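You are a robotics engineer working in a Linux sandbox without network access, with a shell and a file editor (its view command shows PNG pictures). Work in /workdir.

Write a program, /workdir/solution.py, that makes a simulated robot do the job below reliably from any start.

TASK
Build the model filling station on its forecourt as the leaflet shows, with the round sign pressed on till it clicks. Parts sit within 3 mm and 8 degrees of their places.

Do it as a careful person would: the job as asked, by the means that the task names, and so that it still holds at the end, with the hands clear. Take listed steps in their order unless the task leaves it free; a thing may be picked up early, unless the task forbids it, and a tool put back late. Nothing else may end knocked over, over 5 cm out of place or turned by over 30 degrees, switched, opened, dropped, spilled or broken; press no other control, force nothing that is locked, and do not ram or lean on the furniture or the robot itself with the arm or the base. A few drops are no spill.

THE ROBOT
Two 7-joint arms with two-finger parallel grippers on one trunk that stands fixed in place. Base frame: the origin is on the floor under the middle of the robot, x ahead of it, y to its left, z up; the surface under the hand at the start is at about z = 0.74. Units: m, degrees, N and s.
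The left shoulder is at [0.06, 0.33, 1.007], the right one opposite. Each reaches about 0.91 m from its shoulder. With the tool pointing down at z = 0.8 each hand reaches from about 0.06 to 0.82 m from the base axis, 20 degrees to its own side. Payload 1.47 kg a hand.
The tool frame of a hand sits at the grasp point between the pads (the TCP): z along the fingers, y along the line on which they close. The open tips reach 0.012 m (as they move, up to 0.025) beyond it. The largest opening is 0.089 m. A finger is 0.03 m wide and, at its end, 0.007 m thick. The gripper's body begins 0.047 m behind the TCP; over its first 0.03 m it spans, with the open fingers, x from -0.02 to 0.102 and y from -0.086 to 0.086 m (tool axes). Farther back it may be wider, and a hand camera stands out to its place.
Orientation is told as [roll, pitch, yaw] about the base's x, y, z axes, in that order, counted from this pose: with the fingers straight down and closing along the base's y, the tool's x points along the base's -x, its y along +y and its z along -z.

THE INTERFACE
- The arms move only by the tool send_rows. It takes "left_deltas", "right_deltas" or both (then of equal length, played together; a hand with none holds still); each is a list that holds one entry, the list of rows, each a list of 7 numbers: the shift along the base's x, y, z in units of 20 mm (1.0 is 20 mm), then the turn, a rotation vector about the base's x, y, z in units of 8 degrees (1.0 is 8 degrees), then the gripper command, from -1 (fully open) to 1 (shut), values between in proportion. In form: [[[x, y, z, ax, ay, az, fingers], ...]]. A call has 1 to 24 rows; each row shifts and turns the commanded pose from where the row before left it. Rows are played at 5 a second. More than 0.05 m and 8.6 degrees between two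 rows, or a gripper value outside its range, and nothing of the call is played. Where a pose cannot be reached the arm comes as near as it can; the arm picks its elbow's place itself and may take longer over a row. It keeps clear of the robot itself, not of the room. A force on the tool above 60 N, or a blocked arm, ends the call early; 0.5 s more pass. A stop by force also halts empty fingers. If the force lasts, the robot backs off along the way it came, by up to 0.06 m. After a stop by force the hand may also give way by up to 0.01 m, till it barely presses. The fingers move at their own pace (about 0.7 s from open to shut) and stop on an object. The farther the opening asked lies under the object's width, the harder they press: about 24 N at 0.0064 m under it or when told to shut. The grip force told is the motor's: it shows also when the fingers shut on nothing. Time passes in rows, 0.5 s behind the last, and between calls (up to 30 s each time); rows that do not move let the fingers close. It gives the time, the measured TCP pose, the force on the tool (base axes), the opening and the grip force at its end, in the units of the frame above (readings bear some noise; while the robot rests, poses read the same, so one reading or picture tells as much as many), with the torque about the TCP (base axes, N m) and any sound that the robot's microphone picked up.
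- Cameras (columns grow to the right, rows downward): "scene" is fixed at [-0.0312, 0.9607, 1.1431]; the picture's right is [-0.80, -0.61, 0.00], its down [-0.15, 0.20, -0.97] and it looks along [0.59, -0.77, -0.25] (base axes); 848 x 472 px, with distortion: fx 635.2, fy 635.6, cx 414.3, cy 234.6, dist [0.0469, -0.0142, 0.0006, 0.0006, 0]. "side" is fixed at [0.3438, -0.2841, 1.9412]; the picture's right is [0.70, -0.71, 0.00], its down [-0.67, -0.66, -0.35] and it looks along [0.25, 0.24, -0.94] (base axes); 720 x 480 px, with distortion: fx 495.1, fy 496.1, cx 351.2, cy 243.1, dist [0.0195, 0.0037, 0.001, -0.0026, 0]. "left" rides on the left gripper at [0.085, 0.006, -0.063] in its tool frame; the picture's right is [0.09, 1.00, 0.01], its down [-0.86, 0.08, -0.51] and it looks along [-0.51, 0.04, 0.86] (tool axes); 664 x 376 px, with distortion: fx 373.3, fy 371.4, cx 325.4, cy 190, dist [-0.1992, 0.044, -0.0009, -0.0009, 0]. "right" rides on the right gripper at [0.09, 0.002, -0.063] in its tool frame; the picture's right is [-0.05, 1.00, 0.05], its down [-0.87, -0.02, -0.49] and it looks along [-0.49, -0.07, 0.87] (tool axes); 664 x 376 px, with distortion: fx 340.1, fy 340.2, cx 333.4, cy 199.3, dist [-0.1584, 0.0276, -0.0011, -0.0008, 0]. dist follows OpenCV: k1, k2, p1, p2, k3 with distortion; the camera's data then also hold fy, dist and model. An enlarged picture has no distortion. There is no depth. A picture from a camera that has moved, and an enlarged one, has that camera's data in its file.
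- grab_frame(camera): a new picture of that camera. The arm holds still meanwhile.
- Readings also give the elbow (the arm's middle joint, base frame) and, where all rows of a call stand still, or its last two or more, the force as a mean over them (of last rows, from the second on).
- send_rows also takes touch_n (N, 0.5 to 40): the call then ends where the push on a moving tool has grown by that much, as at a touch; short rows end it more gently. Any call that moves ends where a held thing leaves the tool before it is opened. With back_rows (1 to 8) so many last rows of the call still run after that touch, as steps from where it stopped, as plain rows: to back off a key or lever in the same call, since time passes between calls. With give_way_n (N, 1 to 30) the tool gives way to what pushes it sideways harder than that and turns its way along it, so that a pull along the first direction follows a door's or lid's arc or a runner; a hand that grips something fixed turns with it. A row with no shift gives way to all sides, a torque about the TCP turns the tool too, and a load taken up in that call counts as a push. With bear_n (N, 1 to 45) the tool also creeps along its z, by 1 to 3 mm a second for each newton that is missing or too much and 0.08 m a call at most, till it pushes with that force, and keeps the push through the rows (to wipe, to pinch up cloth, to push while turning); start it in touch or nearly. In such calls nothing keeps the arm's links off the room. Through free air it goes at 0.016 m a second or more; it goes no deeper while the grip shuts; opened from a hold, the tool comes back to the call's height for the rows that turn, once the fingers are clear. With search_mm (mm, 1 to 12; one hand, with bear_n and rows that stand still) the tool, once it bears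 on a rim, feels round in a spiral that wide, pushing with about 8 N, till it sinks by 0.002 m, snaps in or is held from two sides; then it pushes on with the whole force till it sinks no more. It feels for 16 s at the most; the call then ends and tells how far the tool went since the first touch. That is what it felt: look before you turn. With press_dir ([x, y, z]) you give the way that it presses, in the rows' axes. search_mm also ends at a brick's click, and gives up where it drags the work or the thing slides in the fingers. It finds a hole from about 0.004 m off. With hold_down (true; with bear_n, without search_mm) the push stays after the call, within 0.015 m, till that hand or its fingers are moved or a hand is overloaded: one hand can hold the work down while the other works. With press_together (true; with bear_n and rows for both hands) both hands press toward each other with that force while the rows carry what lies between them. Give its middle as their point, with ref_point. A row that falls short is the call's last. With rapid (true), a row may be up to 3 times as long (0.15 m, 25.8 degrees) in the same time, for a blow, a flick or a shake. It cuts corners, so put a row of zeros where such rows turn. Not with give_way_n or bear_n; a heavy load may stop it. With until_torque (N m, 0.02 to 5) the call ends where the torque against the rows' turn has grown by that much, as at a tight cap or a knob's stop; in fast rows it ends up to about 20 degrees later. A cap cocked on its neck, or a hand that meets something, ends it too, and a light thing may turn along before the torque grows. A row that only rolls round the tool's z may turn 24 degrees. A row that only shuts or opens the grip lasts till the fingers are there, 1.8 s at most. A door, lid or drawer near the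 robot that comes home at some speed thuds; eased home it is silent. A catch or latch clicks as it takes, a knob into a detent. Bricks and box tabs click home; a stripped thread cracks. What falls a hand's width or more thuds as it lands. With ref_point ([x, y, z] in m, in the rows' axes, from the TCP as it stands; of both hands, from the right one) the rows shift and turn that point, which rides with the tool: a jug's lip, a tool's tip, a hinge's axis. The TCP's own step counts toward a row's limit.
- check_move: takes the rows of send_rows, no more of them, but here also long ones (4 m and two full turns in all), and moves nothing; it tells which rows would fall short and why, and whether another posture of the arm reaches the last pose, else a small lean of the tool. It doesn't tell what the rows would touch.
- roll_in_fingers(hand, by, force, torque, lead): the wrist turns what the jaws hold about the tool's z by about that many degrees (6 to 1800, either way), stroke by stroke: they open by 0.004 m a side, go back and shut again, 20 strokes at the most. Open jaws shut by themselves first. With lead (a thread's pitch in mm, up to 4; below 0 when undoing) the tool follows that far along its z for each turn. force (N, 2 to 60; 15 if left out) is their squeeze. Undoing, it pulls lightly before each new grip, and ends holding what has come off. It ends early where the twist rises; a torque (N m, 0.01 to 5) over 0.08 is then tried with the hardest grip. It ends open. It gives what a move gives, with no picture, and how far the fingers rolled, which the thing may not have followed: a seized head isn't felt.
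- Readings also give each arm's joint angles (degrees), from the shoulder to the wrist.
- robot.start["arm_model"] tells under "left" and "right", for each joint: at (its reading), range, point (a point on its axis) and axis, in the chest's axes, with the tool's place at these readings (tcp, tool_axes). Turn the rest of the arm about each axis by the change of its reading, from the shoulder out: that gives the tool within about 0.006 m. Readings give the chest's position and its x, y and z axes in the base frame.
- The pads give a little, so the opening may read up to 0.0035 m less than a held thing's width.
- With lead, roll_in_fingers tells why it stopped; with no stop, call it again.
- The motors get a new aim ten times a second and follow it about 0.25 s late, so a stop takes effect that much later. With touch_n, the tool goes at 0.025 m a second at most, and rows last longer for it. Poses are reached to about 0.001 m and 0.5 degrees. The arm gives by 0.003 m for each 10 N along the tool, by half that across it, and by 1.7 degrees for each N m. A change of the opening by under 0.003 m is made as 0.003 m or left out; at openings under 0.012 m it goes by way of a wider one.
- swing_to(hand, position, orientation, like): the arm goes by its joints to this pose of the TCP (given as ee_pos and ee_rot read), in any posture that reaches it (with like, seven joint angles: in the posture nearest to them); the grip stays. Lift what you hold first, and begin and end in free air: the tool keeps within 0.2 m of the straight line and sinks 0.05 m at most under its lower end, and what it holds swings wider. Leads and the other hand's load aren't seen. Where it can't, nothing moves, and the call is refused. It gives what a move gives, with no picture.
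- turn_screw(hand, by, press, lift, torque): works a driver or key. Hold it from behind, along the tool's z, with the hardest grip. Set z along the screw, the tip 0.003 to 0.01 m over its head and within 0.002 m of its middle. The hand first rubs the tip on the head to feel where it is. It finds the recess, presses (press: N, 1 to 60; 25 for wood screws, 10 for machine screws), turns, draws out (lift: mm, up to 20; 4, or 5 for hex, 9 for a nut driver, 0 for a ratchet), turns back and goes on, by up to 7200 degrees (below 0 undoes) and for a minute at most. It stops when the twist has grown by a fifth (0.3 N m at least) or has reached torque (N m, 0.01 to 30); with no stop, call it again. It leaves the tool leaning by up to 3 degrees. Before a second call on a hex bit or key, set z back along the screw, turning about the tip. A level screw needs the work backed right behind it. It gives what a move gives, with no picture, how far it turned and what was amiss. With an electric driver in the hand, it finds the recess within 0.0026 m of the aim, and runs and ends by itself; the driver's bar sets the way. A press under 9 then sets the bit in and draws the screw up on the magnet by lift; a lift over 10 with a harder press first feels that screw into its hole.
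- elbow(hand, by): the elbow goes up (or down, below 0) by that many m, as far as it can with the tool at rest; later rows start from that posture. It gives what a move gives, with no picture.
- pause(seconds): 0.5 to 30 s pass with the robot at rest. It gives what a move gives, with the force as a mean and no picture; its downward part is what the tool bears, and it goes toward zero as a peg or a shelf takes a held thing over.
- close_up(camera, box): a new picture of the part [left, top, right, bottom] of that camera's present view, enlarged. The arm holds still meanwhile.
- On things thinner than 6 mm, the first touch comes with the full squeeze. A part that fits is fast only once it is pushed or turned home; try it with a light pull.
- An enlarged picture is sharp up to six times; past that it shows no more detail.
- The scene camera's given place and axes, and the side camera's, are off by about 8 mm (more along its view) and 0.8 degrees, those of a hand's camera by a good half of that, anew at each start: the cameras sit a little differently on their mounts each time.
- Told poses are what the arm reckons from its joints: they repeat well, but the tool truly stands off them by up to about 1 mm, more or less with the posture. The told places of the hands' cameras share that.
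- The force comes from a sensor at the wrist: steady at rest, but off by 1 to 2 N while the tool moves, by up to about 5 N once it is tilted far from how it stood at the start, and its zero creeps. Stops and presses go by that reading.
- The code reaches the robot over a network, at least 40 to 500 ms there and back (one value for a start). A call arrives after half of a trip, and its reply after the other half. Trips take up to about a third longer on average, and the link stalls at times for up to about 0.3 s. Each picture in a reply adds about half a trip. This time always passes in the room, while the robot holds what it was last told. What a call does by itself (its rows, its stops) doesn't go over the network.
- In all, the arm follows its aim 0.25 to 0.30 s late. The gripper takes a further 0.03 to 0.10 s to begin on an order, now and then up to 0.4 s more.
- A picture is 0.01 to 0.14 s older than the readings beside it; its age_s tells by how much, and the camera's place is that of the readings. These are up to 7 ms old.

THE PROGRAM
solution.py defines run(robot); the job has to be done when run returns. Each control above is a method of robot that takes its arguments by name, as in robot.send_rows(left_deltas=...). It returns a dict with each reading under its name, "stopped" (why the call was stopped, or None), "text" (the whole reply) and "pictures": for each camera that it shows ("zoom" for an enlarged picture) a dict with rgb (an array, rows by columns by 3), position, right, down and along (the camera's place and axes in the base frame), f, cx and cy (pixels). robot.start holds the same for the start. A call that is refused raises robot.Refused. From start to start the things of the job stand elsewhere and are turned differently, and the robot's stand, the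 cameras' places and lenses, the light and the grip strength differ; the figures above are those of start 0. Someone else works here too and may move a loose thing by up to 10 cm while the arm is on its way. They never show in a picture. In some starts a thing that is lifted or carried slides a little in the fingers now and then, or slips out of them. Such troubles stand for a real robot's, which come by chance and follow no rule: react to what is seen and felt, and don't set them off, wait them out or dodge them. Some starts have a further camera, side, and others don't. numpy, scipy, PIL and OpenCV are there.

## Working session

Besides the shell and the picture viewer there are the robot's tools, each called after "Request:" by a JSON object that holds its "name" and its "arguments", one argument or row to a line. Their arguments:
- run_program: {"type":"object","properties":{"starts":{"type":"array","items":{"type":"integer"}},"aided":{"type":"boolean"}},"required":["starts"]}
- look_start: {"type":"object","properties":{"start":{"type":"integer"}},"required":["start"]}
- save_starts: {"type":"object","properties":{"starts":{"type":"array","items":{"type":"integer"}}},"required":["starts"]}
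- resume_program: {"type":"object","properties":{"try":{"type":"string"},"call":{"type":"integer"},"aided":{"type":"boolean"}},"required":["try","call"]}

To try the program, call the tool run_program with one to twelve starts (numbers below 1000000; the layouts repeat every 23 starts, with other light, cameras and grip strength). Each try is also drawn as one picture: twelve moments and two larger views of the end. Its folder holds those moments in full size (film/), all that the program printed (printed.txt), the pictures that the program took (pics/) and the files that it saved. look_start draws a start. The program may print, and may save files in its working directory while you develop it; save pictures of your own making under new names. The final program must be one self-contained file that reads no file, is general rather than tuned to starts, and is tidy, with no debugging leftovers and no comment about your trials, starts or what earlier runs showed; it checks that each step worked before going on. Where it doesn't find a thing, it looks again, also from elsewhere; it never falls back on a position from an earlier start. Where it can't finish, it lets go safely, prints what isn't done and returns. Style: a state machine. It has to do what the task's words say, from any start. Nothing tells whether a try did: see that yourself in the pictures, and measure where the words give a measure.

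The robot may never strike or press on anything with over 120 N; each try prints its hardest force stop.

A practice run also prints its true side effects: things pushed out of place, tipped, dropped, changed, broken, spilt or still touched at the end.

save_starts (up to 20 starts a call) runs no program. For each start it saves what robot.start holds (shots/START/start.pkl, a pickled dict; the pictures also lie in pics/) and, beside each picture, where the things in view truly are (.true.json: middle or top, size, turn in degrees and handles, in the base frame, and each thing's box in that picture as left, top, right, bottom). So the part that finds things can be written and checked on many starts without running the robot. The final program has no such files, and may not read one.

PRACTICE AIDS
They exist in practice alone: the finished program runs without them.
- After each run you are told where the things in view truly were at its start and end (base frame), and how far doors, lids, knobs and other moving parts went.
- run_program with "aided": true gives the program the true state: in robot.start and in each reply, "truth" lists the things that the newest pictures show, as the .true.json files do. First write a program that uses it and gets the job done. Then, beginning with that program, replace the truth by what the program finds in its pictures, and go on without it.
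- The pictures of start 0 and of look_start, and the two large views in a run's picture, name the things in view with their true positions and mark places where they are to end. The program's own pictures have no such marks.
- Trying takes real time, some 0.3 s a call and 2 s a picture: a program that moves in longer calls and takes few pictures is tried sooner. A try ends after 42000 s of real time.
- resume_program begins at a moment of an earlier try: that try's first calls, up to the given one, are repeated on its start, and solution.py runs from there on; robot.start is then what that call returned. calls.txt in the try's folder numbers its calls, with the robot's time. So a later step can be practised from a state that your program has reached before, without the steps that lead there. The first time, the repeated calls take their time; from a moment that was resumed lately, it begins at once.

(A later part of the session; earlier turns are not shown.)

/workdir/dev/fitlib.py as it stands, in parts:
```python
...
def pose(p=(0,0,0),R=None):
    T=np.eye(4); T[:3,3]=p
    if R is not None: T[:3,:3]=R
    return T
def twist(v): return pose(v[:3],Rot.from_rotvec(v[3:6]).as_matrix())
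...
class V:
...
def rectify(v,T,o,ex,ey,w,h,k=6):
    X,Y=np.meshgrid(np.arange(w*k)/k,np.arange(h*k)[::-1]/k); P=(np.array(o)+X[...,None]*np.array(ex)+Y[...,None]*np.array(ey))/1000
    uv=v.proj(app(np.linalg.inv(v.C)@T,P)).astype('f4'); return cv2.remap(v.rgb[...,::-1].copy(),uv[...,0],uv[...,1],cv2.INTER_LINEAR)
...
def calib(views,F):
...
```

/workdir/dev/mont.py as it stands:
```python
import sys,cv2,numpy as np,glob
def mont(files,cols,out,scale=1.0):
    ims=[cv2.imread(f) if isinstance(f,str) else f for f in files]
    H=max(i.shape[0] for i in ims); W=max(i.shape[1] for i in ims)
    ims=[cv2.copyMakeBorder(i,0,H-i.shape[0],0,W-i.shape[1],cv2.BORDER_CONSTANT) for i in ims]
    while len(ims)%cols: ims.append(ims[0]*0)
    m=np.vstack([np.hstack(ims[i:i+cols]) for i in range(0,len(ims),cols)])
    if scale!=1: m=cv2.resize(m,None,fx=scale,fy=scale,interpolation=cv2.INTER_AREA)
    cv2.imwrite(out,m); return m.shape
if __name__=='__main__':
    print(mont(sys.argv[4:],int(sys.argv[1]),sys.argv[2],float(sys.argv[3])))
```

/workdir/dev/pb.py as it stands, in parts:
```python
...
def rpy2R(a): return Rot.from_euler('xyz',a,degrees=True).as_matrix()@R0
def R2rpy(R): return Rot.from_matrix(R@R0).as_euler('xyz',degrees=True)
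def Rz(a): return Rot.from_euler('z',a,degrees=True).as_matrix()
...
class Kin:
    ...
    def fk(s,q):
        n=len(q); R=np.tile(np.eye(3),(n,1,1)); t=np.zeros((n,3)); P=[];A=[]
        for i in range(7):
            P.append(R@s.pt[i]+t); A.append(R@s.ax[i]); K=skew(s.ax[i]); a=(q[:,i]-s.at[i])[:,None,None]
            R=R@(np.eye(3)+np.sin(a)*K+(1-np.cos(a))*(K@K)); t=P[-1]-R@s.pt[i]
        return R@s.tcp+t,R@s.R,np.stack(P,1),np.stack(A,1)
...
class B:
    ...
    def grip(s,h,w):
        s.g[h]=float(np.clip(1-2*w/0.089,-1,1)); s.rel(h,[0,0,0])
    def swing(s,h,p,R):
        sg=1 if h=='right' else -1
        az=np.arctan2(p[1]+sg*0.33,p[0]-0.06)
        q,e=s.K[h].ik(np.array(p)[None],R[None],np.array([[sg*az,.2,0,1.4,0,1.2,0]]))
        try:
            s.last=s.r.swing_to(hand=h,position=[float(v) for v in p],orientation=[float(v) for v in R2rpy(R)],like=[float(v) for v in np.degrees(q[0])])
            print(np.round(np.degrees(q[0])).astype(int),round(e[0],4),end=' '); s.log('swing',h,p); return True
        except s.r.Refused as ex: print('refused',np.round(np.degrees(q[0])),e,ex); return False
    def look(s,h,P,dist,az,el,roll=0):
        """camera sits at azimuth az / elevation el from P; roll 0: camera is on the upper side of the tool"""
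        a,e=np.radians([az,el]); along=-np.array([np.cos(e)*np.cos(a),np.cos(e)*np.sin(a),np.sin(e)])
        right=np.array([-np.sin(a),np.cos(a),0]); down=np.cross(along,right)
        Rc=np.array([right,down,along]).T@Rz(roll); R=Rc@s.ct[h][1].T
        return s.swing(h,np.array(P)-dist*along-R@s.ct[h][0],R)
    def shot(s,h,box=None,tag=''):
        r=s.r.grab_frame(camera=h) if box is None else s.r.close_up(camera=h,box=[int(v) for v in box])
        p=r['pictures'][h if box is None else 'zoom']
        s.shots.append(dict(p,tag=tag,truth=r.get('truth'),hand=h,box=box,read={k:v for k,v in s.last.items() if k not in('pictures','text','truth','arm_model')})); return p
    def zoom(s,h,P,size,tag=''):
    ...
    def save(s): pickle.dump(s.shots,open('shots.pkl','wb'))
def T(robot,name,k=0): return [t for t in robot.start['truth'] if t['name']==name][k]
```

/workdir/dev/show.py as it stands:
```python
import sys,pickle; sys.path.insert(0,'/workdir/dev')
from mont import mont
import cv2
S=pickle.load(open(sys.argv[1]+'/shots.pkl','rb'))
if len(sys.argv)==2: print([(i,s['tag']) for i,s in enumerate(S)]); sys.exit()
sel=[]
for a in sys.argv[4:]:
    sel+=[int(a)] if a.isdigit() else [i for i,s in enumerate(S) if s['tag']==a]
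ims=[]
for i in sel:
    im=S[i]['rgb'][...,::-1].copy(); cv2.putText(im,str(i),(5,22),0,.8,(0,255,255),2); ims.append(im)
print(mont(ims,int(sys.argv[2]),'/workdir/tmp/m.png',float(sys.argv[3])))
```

View /workdir/tmp/m.png

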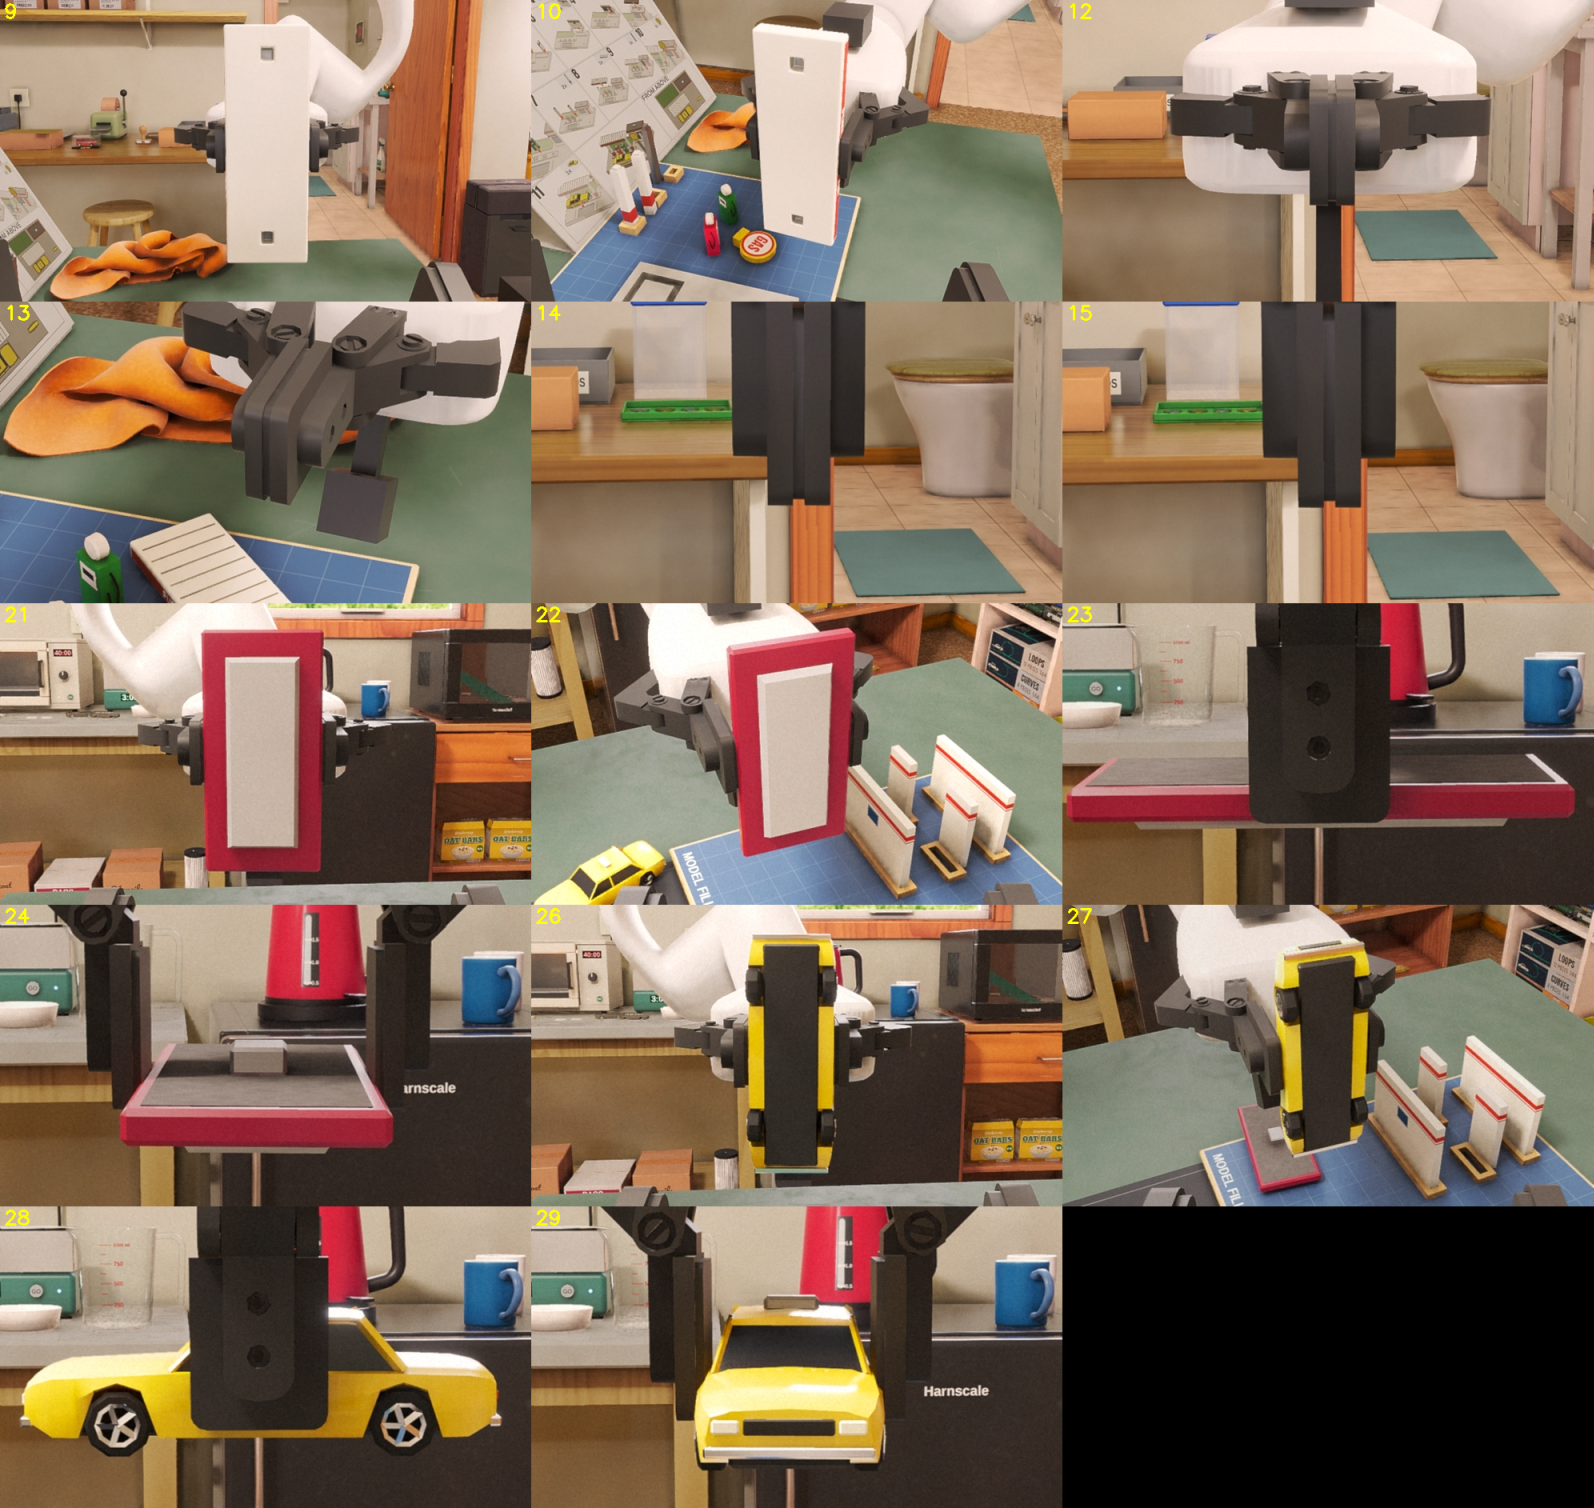

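```bash
cd /workdir; cat > /tmp/g.py <<'E'
import sys; sys.path.insert(0,'dev')
from fitlib import *
from pb import rpy2R
from mont import mont
S=[V(s) for s in pickle.load(open('runs/009_start0/shots.pkl','rb'))]
X={'right':np.array([3.05,2.66,.91,5.44,-2.77,2.44])/1000,'left':np.array([-1.13,2.09,-.36,.97,2.4,1.49])/1000}
for v in S: v.C=v.T@twist(X[v.d['hand']])
def tool(v,h): return pose(v.d['read'][h+'_ee_pos'],rpy2R(v.d['read'][h+'_ee_rot']))
ims=[]
k=3
for i in (0,1,2,3,4,5):
    v=S[i]; T=tool(v,'right')
    if i<4: im=rectify(v,T,[0,-100,40],[0,1,0],[0,0,-1],200,170,k); o=(-100,40)
    else: im=rectify(v,T,[-70,0,40 if i==4 else -80],[1,0,0],[0,0,-1],200,170,k); o=(-70,40 if i==4 else -80)
    for a in range(0,200,10):
        for b in range(0,170,10):
            cv2.circle(im,(a*k,(170-b)*k-1),3 if (a+o[0])%50==0 and (o[1]-b)%50==0 else 1,(0,255,0),-1)
    cv2.putText(im,f"{i} {v.d['read']['right_grip_width']} o={o}",(5,20),0,.6,(0,0,255),2)
    ims.append(im)
mont(ims,3,'tmp/m.png')
print([(i,v.d['tag']) for i,v in enumerate(S)])
E
python3 /tmp/g.py
```

```text
[(0, 'gx'), (1, 'gx'), (2, 'gx'), (3, 'gx'), (4, 'gy'), (5, 'gy'), (6, 'own'), (7, 'own'), (8, 'own'), (9, 'station canopy'), (10, 'station canopy'), (11, 'own'), (12, 'round sign'), (13, 'round sign'), (14, 'round sign'), (15, 'round sign'), (16, 'leaf'), (17, 'leaf'), (18, 'leaf'), (19, 'leaf'), (20, 'own'), (21, 'shop roof'), (22, 'shop roof'), (23, 'shop roof'), (24, 'shop roof'), (25, 'own'), (26, 'model taxi'), (27, 'model taxi'), (28, 'model taxi'), (29, 'model taxi')]
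```

View /workdir/tmp/m.png

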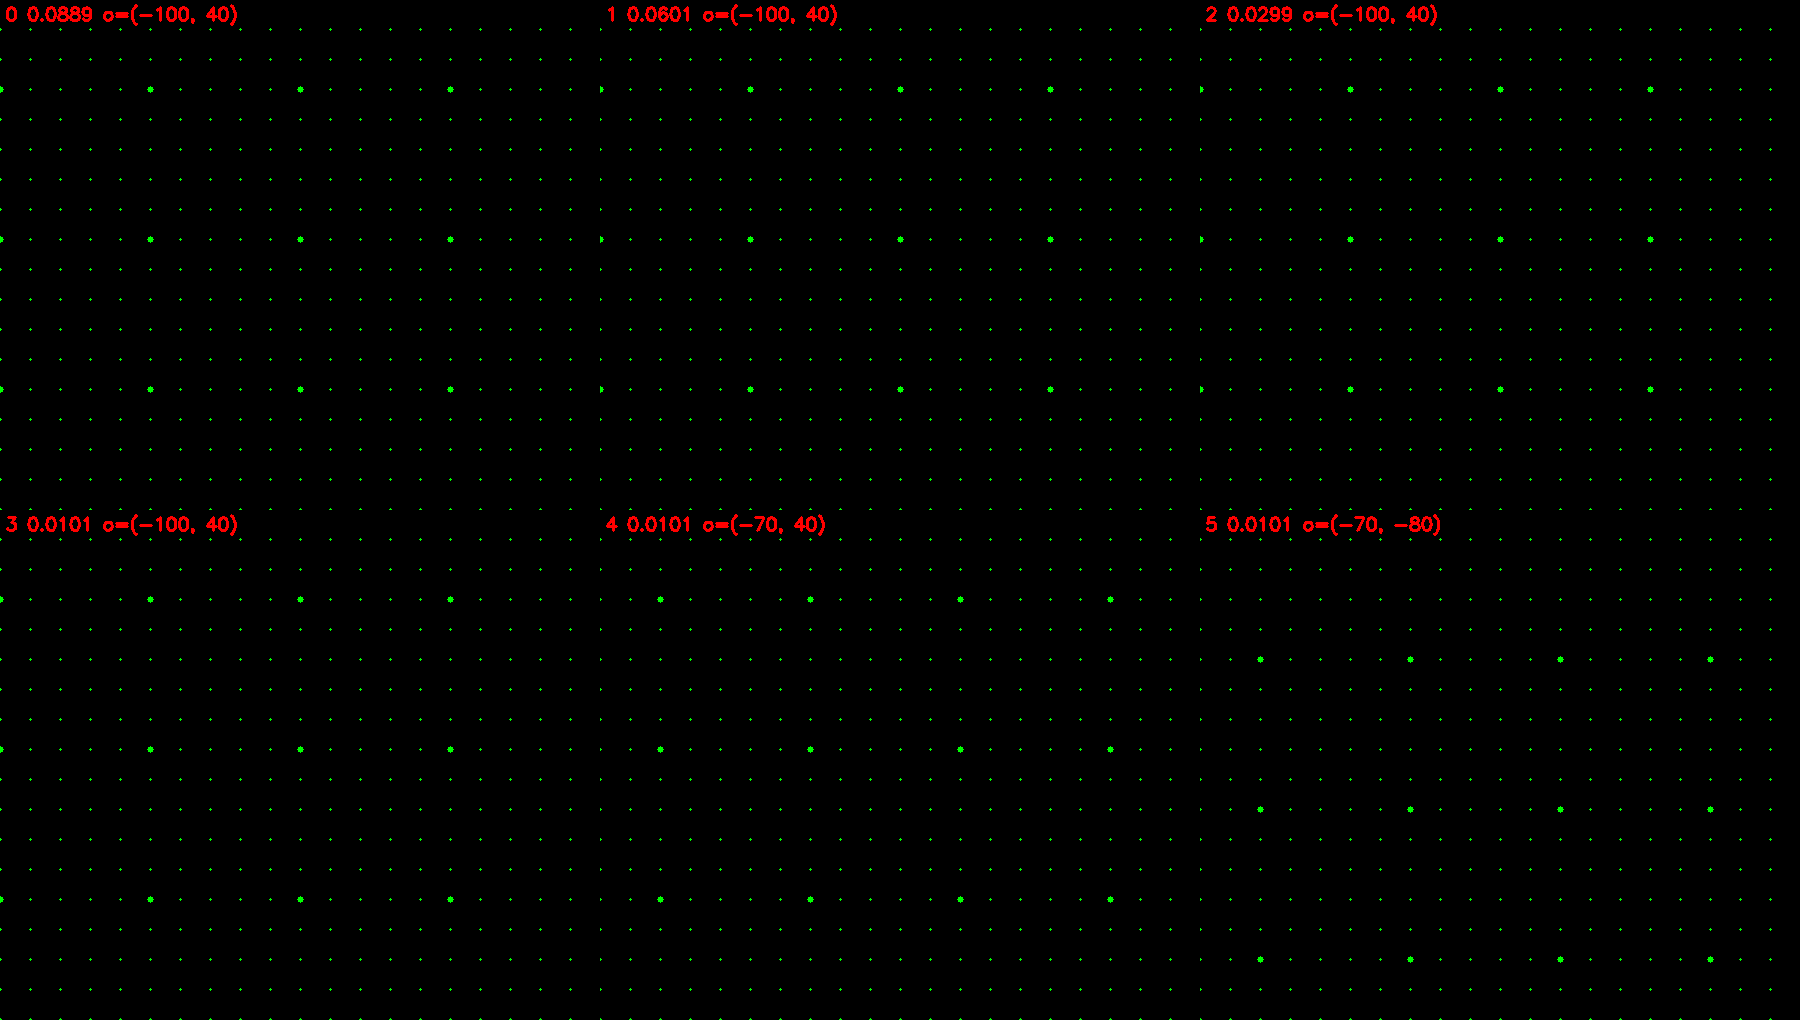

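```bash
cd /workdir; python3 dev/show.py runs/009_start0 3 0.85 16 17 18 19 6 7 8 20 25; cp tmp/m.png tmp/m1.png
python3 - <<'E'
s=open('dev/pb.py').read()
s=s.replace("""        try:
            s.last=s.r.swing_to(""","""        q0=np.radians(s.last[h+'_joint angles']); n=int(np.abs(q[0]-q0)[:6].max()/1.0)+1
        for k in range(1,n):
            qq=q0+(q[0]-q0)*k/n; pp,RR=s.K[h].fk(qq[None])[:2]
            try: s.last=s.r.swing_to(hand=h,position=[float(v) for v in pp[0]],orientation=[float(v) for v in R2rpy(RR[0])],like=[float(v) for v in np.degrees(qq)])
            except s.r.Refused as ex: print('via refused',np.round(np.degrees(qq)),ex)
        try:
            s.last=s.r.swing_to(""")
open('dev/pb.py','w').write(s)
E
cat dev/pb.py > solution.py; cat >> solution.py <<'E'
def run(robot):
    b=B(robot)
    try: go(b,robot)
    finally: b.save()
def go(b,robot):
    b.swing('right',[0.5,-0.2,1.0],rpy2R([0,0,90]))
    b.swing('left',[0.45,0.35,1.05],rpy2R([0,0,180]))
    P=np.array([0.5,-0.2,1.04])
    b.look('left',P,0.45,90,3)
    for w in(.089,.06,.03,.01):
        b.grip('right',w); b.zoom('left',P,.18,'gx')
    b.swing('right',[0.5,-0.2,1.0],rpy2R([0,0,180]))
    b.zoom('left',P+[0,0,.02],.22,'gy'); b.shot('left',[0,0,664,376],'gy')
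    b.swing('right',[0.5,-0.2,1.0],rpy2R([0,0,90]))
    b.shot('left',[0,0,664,376],'gy')
    b.zoom('scene',[.35,-.25,1.2],.6,'arm')
E
```

```text
(961, 1693, 3)
```

View /workdir/tmp/m1.png

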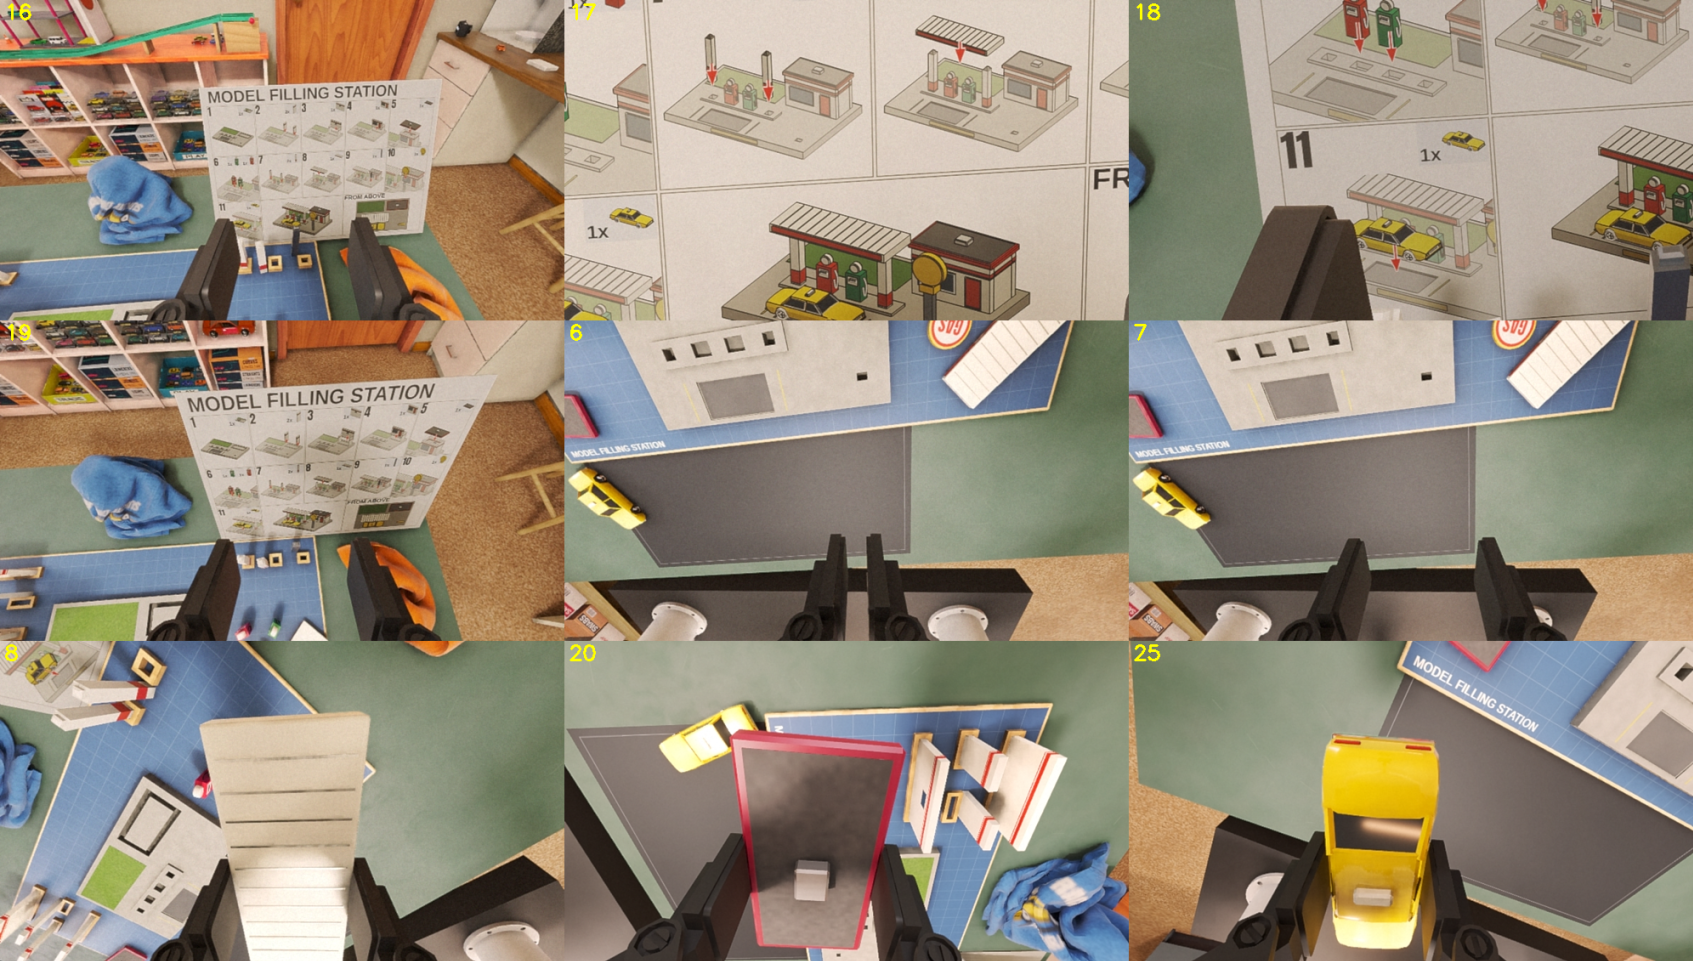

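Request:
{"name": "run_program", "arguments": {
  "starts": [0]
}}

```text
start 0: the program ran to its end; ended at 32 s after 19 calls; force stops 0; side effects: none; picture: runs/010_start0/film.png
truly, at the start (base frame, m): shop front middle [0.762, 0.267, 0.786], turned 94.0 degrees; long shop wall middle [0.657, 0.26, 0.786], turned -86.0 degrees; short shop wall middle [0.706, 0.304, 0.786], turned -176.0 degrees; short shop wall middle [0.726, 0.23, 0.786], turned -177.0 degrees; shop roof middle [0.545, 0.312, 0.757], turned 87.0 degrees; red fuel pump middle [0.668, -0.205, 0.777], turned 118.0 degrees; green fuel pump middle [0.674, -0.259, 0.777], turned -28.0 degrees; canopy column middle [0.786, -0.204, 0.798], turned 90.0 degrees; canopy column middle [0.781, -0.237, 0.798], turned 16.0 degrees; station canopy middle [0.605, -0.296, 0.754], turned 138.0 degrees; sign pole middle [0.81, -0.296, 0.798], turned 96.0 degrees; model taxi middle [0.406, 0.304, 0.756], turned -155.0 degrees; round sign middle [0.622, -0.224, 0.754], turned -103.0 degrees; plaster forecourt middle [0.626, -0.005, 0.758], turned -86.0 degrees; blue project board middle [0.656, -0.003, 0.75], turned -86.0 degrees
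truly, at the end (base frame, m): shop front middle [0.762, 0.267, 0.786], turned 94.0 degrees; long shop wall middle [0.657, 0.26, 0.786], turned -86.0 degrees; short shop wall middle [0.706, 0.304, 0.786], turned -176.0 degrees; short shop wall middle [0.726, 0.23, 0.786], turned -177.0 degrees; shop roof middle [0.545, 0.312, 0.757], turned 87.0 degrees; red fuel pump middle [0.668, -0.205, 0.777], turned 118.0 degrees; green fuel pump middle [0.674, -0.259, 0.777], turned -28.0 degrees; canopy column middle [0.786, -0.204, 0.798], turned 90.0 degrees; canopy column middle [0.781, -0.237, 0.798], turned 16.0 degrees; station canopy middle [0.605, -0.296, 0.754], turned 138.0 degrees; sign pole middle [0.81, -0.296, 0.798], turned 96.0 degrees; model taxi middle [0.406, 0.304, 0.756], turned -155.0 degrees; round sign middle [0.622, -0.224, 0.754], turned -103.0 degrees; plaster forecourt middle [0.626, -0.005, 0.758], turned -86.0 degrees; blue project board middle [0.656, -0.003, 0.75], turned -86.0 degrees
[ 16  -3   0 115   0  68 106] 0.0 swing right [ 0.5 -0.2  1. ] -> [0.5001, -0.2, 1.0002] [0.2, -0.1, 90.1] None F [0.1, -0.1, 0.2] w 0.0889 0.0 q [ 24  -3  -7 115   0  68 107] t 7.1 []
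[ -3 -17   0 121   0  76  -3] 0.0 swing left [0.45 0.35 1.05] -> [0.4497, 0.3497, 1.0499] [-0.1, 0.0, 179.9] None F [0.0, 0.0, -0.1] w 0.0889 0.1 q [ -1 -17  -1 121   0  76  -2] t 11.1 []
refused [ -10.   31.    0.  122.   94.  119. -154.] [2.89910309e-16] it found no way there; nothing moved
rel right [0 0 0] -> [0.5002, -0.2001, 1.0003] [0.1, -0.1, 90.1] None F [0.1, 0.0, 0.0] w 0.0889 0.1 q [ 24  -3  -7 115   0  68 107] t 15.6 []
rel right [0 0 0] -> [0.5002, -0.2001, 1.0003] [0.1, -0.1, 90.1] None F [0.3, 0.0, -0.1] w 0.0601 0.2 q [ 24  -3  -7 115   0  68 107] t 17.9 []
rel right [0 0 0] -> [0.5002, -0.2001, 1.0003] [0.1, -0.1, 90.1] None F [0.4, 0.1, -0.1] w 0.0299 0.0 q [ 24  -3  -7 115   0  68 107] t 20.3 []
rel right [0 0 0] -> [0.5002, -0.2001, 1.0002] [0.1, -0.1, 90.1] None F [0.1, 0.1, -0.1] w 0.0101 0.1 q [ 24  -3  -7 115   0  68 107] t 22.4 []
[ 16  -3   0 115   0  68  16] 0.0 swing right [ 0.5 -0.2  1. ] -> [0.5002, -0.2001, 1.0002] [0.2, -0.1, 179.9] None F [-0.4, -0.1, -0.1] w 0.0101 0.0 q [ 25  -3  -8 115  -1  68  17] t 26.2 []
[ 16  -3   0 115   0  68 106] 0.0 swing right [ 0.5 -0.2  1. ] -> [0.5003, -0.2004, 1.0002] [0.1, -0.1, 89.8] None F [0.2, -0.1, 0.2] w 0.0101 0.1 q [ 21  -3  -5 115   0  68 107] t 30.6 []
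```

```bash
cd /workdir; cat dev/pb.py > solution.py; cat >> solution.py <<'E'
def run(robot):
    b=B(robot)
    try: go(b,robot)
    finally: b.save()
def go(b,robot):
    b.swing('right',[0.62,-0.1,1.0],rpy2R([0,0,130]))
    b.swing('left',[0.45,0.35,1.05],rpy2R([0,0,180]))
    P=np.array([0.62,-0.1,1.04])
    b.look('left',P,0.4,130,3)
    for w in(.089,.06,.03,.01):
        b.grip('right',w); b.zoom('left',P,.18,'gx')
    b.swing('right',[0.62,-0.1,1.0],rpy2R([0,0,220]))
    b.zoom('left',P+[0,0,.02],.22,'gy'); b.shot('left',[0,0,664,376],'gy')
    b.swing('right',[0.62,-0.1,1.0],rpy2R([0,0,130]))
    b.shot('left',[0,0,664,376],'gy')
    b.zoom('scene',[.35,-.25,1.2],.6,'arm')
E
sed -i 's/009_start0/011_start0/; s/^print.*//' /tmp/g.py
```

```text
(no output)
```

Request:
{"name": "run_program", "arguments": {
  "starts": [0]
}}

```text
start 0: the program ran to its end; ended at 33 s after 20 calls; force stops 0; side effects: none; picture: runs/011_start0/film.png
truly, at the start (base frame, m): shop front middle [0.762, 0.267, 0.786], turned 94.0 degrees; long shop wall middle [0.657, 0.26, 0.786], turned -86.0 degrees; short shop wall middle [0.706, 0.304, 0.786], turned -176.0 degrees; short shop wall middle [0.726, 0.23, 0.786], turned -177.0 degrees; shop roof middle [0.545, 0.312, 0.757], turned 87.0 degrees; red fuel pump middle [0.668, -0.205, 0.777], turned 118.0 degrees; green fuel pump middle [0.674, -0.259, 0.777], turned -28.0 degrees; canopy column middle [0.786, -0.204, 0.798], turned 90.0 degrees; canopy column middle [0.781, -0.237, 0.798], turned 16.0 degrees; station canopy middle [0.605, -0.296, 0.754], turned 138.0 degrees; sign pole middle [0.81, -0.296, 0.798], turned 96.0 degrees; model taxi middle [0.406, 0.304, 0.756], turned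 -155.0 degrees; round sign middle [0.622, -0.224, 0.754], turned -103.0 degrees; plaster forecourt middle [0.626, -0.005, 0.758], turned -86.0 degrees; blue project board middle [0.656, -0.003, 0.75], turned -86.0 degrees
truly, at the end (base frame, m): shop front middle [0.762, 0.267, 0.786], turned 94.0 degrees; long shop wall middle [0.657, 0.26, 0.786], turned -86.0 degrees; short shop wall middle [0.706, 0.304, 0.786], turned -176.0 degrees; short shop wall middle [0.726, 0.23, 0.786], turned -177.0 degrees; shop roof middle [0.545, 0.312, 0.757], turned 87.0 degrees; red fuel pump middle [0.668, -0.205, 0.777], turned 118.0 degrees; green fuel pump middle [0.674, -0.259, 0.777], turned -28.0 degrees; canopy column middle [0.786, -0.204, 0.798], turned 90.0 degrees; canopy column middle [0.781, -0.237, 0.798], turned 16.0 degrees; station canopy middle [0.605, -0.296, 0.754], turned 138.0 degrees; sign pole middle [0.81, -0.296, 0.798], turned 96.0 degrees; model taxi middle [0.406, 0.304, 0.756], turned -155.0 degrees; round sign middle [0.622, -0.224, 0.754], turned -103.0 degrees; plaster forecourt middle [0.626, -0.005, 0.758], turned -86.0 degrees; blue project board middle [0.656, -0.003, 0.75], turned -86.0 degrees; club t-shirt middle [0.92, 0.05, 0.776], its own corners (two of the hem, then the upper outer ends) [[0.92, -0.031, 0.741], [0.896, 0.047, 0.741], [1.015, 0.076, 0.743], [0.857, -0.014, 0.744]], the middle of its top edge [0.964, 0.147, 0.741], 17% lying open
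[22 27  0 76  0 77 72] 0.0 swing right [ 0.62 -0.1   1.  ] -> [0.6203, -0.1003, 0.9997] [0.1, -0.1, 130.0] None F [-0.1, 0.1, 0.0] w 0.0889 0.0 q [23 27  0 76  0 78 72] t 6.5 []
[ -3 -17   0 121   0  76  -3] 0.0 swing left [0.45 0.35 1.05] -> [0.4504, 0.3498, 1.05] [-0.2, -0.1, 179.8] None F [-0.3, 0.2, -0.1] w 0.0889 0.1 q [ -3 -17   0 121   0  76  -3] t 10.4 []
refused [  -1.    4.    0.  167.  132.  112. -178.] [2.79158912e-16] it found no way there; nothing moved
rel right [0 0 0] -> [0.6203, -0.1003, 1.0001] [0.1, -0.1, 130.1] None F [-0.2, 0.2, 0.1] w 0.0889 0.0 q [23 27  0 76  0 78 72] t 16.9 []
rel right [0 0 0] -> [0.6202, -0.1003, 1.0001] [0.1, -0.1, 130.1] None F [-0.1, 0.4, 0.1] w 0.0601 0.1 q [23 27  0 76  0 78 72] t 19.3 []
rel right [0 0 0] -> [0.6202, -0.1003, 1.0001] [0.1, -0.1, 130.1] None F [-0.2, 0.4, 0.1] w 0.0299 0.0 q [23 27  0 76  0 78 72] t 21.4 []
rel right [0 0 0] -> [0.6202, -0.1003, 1.0001] [0.1, -0.1, 130.1] None F [-0.2, 0.3, 0.2] w 0.0101 0.0 q [23 27  0 76  0 78 72] t 23.6 []
[ 22  27   0  76   0  77 -18] 0.0 swing right [ 0.62 -0.1   1.  ] -> [0.6203, -0.1003, 1.0001] [0.0, 0.0, -139.9] None F [0.1, 0.3, -0.1] w 0.0101 0.1 q [ 22  27   1  76  -1  78 -18] t 27.3 []
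[22 27  0 76  0 77 72] 0.0 swing right [ 0.62 -0.1   1.  ] -> [0.6202, -0.1002, 1.0002] [0.0, -0.1, 129.9] None F [-0.1, -0.1, 0.2] w 0.0101 0.1 q [24 27 -2 76  1 78 72] t 31.8 []
```

```bash
cd /workdir; python3 /tmp/g.py
```

```text
Traceback (most recent call last):
  File "/tmp/g.py", line 7, in <module>
    for v in S: v.C=v.T@twist(X[v.d['hand']])
                              ~^^^^^^^^^^^^^
KeyError: 'scene'
```

View /workdir/tmp/m.png

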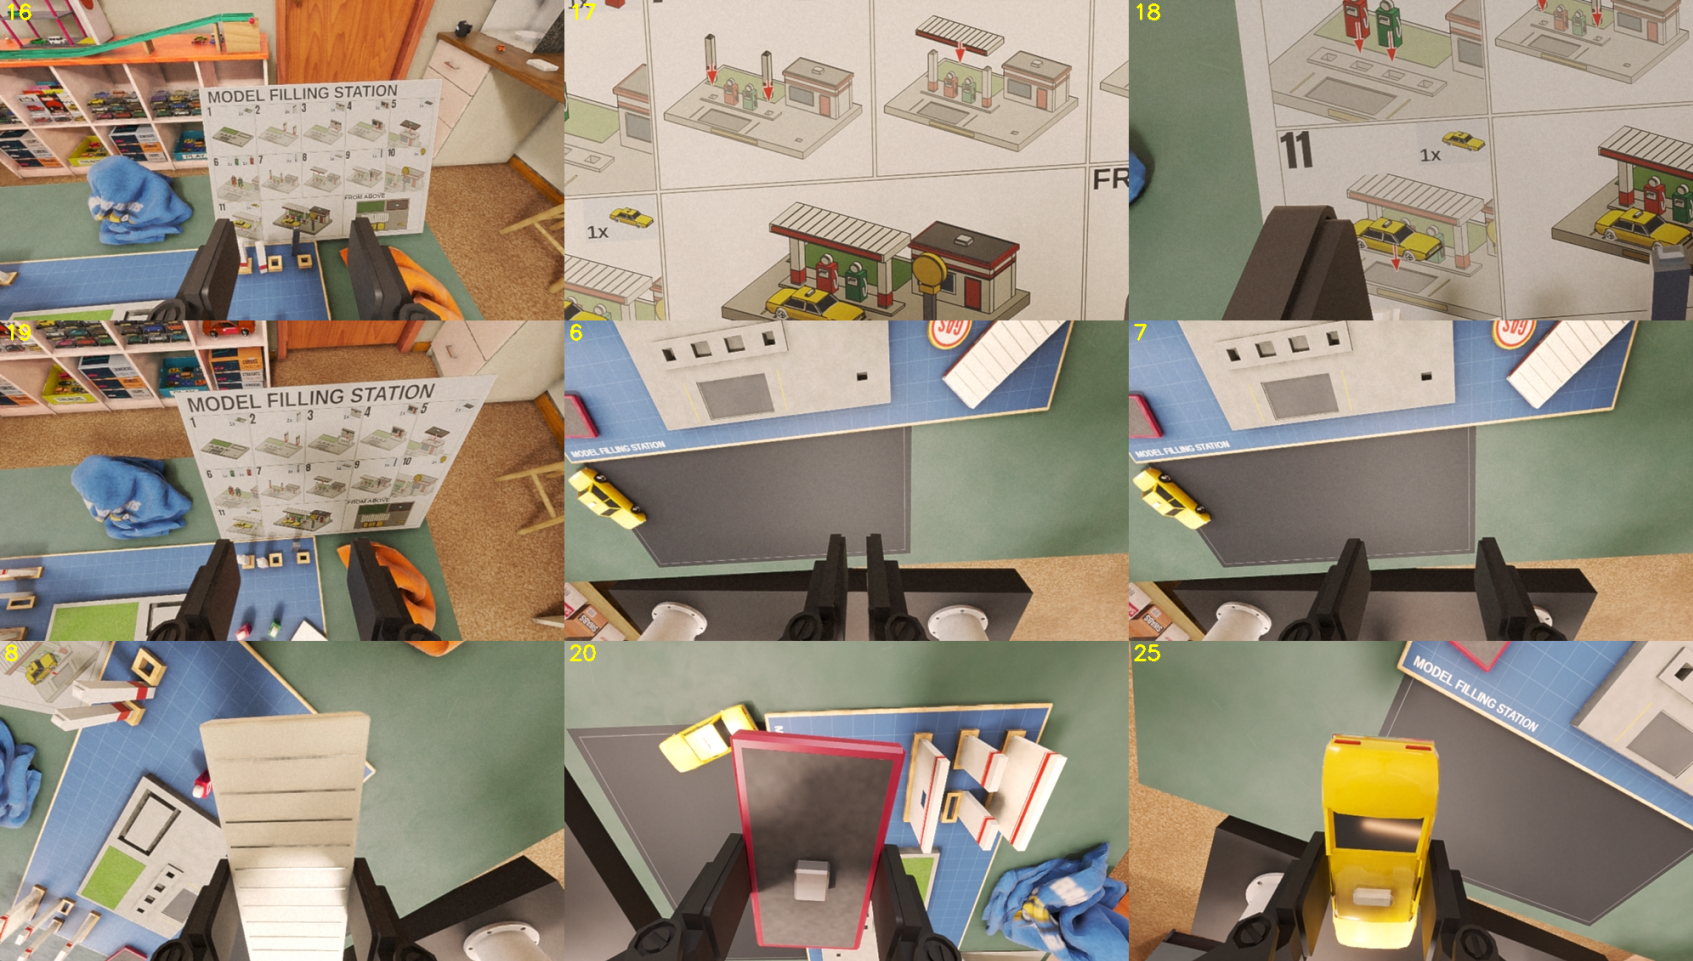

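```bash
cd /workdir; cat dev/pb.py > solution.py; cat >> solution.py <<'E'
def run(robot):
    b=B(robot)
    try: go(b,robot)
    finally: b.save()
def go(b,robot):
    b.swing('left',[0.3,0.1,1.3],rpy2R([0,0,180]))
    S=np.array([0.55,0.1,1.08]); b.swing('left',[0.6,0.7,1.1],rpy2R([0,0,180]))
    b.swing('right',S,rpy2R([0,0,124]))
    P=S+[0,0,.04]
    for w in(.089,.06,.03,.01):
        b.grip('right',w); b.zoom('scene',P,.18,'gx')
    b.swing('right',S,rpy2R([0,0,214]))
    b.zoom('scene',P+[0,0,.02],.22,'gy'); b.zoom('scene',P+[0,0,.1],.4,'gy')
    b.zoom('scene',[.35,-.1,1.2],.6,'arm')
    for k in range(2):
        c=T(robot,'plaster forecourt')['centre']; b.zoom('scene',c,.15+.1*k,'fc')
E
sed -i 's/011_start0/012_start0/' /tmp/g.py
python3 - <<'E'
s=open('/tmp/g.py').read()
s=s.replace("for v in S: v.C=","X['scene']=calib([v for v in S if v.d['tag']=='fc'],pose([.626,-.00486,.76339],Rz(-85.88)))*0\nfor v in S: v.C=")
open('/tmp/g.py','w').write(s)
E
```

```text
(no output)
```

Request:
{"name": "run_program", "arguments": {
  "starts": [0],
  "aided": true
}}

```text
start 0: the program ran to its end; ended at 23 s after 19 calls; force stops 0; side effects: none; picture: runs/012_start0/film.png
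truly, at the start (base frame, m): shop front middle [0.762, 0.267, 0.786], turned 94.0 degrees; long shop wall middle [0.657, 0.26, 0.786], turned -86.0 degrees; short shop wall middle [0.706, 0.304, 0.786], turned -176.0 degrees; short shop wall middle [0.726, 0.23, 0.786], turned -177.0 degrees; shop roof middle [0.545, 0.312, 0.757], turned 87.0 degrees; red fuel pump middle [0.668, -0.205, 0.777], turned 118.0 degrees; green fuel pump middle [0.674, -0.259, 0.777], turned -28.0 degrees; canopy column middle [0.786, -0.204, 0.798], turned 90.0 degrees; canopy column middle [0.781, -0.237, 0.798], turned 16.0 degrees; station canopy middle [0.605, -0.296, 0.754], turned 138.0 degrees; sign pole middle [0.81, -0.296, 0.798], turned 96.0 degrees; model taxi middle [0.406, 0.304, 0.756], turned -155.0 degrees; round sign middle [0.622, -0.224, 0.754], turned -103.0 degrees; plaster forecourt middle [0.626, -0.005, 0.758], turned -86.0 degrees; blue project board middle [0.656, -0.003, 0.75], turned -86.0 degrees
truly, at the end (base frame, m): shop front middle [0.762, 0.267, 0.786], turned 94.0 degrees; long shop wall middle [0.657, 0.26, 0.786], turned -86.0 degrees; short shop wall middle [0.706, 0.304, 0.786], turned -176.0 degrees; short shop wall middle [0.726, 0.23, 0.786], turned -177.0 degrees; shop roof middle [0.545, 0.312, 0.757], turned 87.0 degrees; red fuel pump middle [0.668, -0.205, 0.777], turned 118.0 degrees; green fuel pump middle [0.674, -0.259, 0.777], turned -28.0 degrees; canopy column middle [0.786, -0.204, 0.798], turned 90.0 degrees; canopy column middle [0.781, -0.237, 0.798], turned 16.0 degrees; station canopy middle [0.605, -0.296, 0.754], turned 138.0 degrees; sign pole middle [0.81, -0.296, 0.798], turned 96.0 degrees; model taxi middle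 [0.406, 0.304, 0.756], turned -155.0 degrees; round sign middle [0.622, -0.224, 0.754], turned -103.0 degrees
[ 44 -10   0  69   0 121  44] 0.0 swing left [0.3 0.1 1.3] -> [0.2991, 0.0999, 1.2998] [0.1, 0.1, 180.0] None F [0.0, 0.2, 0.0] w 0.0889 0.0 q [ 39 -10   4  69   1 121  43] t 3.1 []
refused [-34.  55.   0.  13.   0. 111. -34.] [0.02088472] it found no way there; nothing moved
refused [ 41.  55.   0.  15.  -0. 110.  97.] [0.01062032] it found no way there; nothing moved
rel right [0 0 0] -> [0.5025, -0.0566, 1.2367] [21.7, 1.5, -123.7] None F [-0.2, 0.0, -0.1] w 0.0889 0.1 q [ 69  11 -33  65 -14  97 -22] t 10.9 []
rel right [0 0 0] -> [0.5025, -0.0566, 1.2367] [21.7, 1.5, -123.7] None F [-0.1, 0.0, -0.2] w 0.0601 0.1 q [ 69  11 -33  65 -14  97 -22] t 13.2 []
rel right [0 0 0] -> [0.5025, -0.0566, 1.2367] [21.7, 1.5, -123.7] None F [-0.3, 0.1, -0.2] w 0.0299 0.0 q [ 69  11 -33  65 -14  97 -22] t 15.6 []
rel right [0 0 0] -> [0.5025, -0.0566, 1.2367] [21.7, 1.5, -123.7] None F [-0.4, 0.0, -0.1] w 0.0101 0.0 q [ 69  11 -33  65 -14  97 -22] t 17.8 []
refused [ 41.  57.   0.  11.  -0. 111.   7.] [0.00968931] it found no way there; nothing moved
```

```bash
cd /workdir; rm tmp/m.png; python3 /tmp/g.py
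```

```text
calib [-1.18 -0.64 -2.94 -4.87 -2.06  5.16] 0.15629675089256523
```

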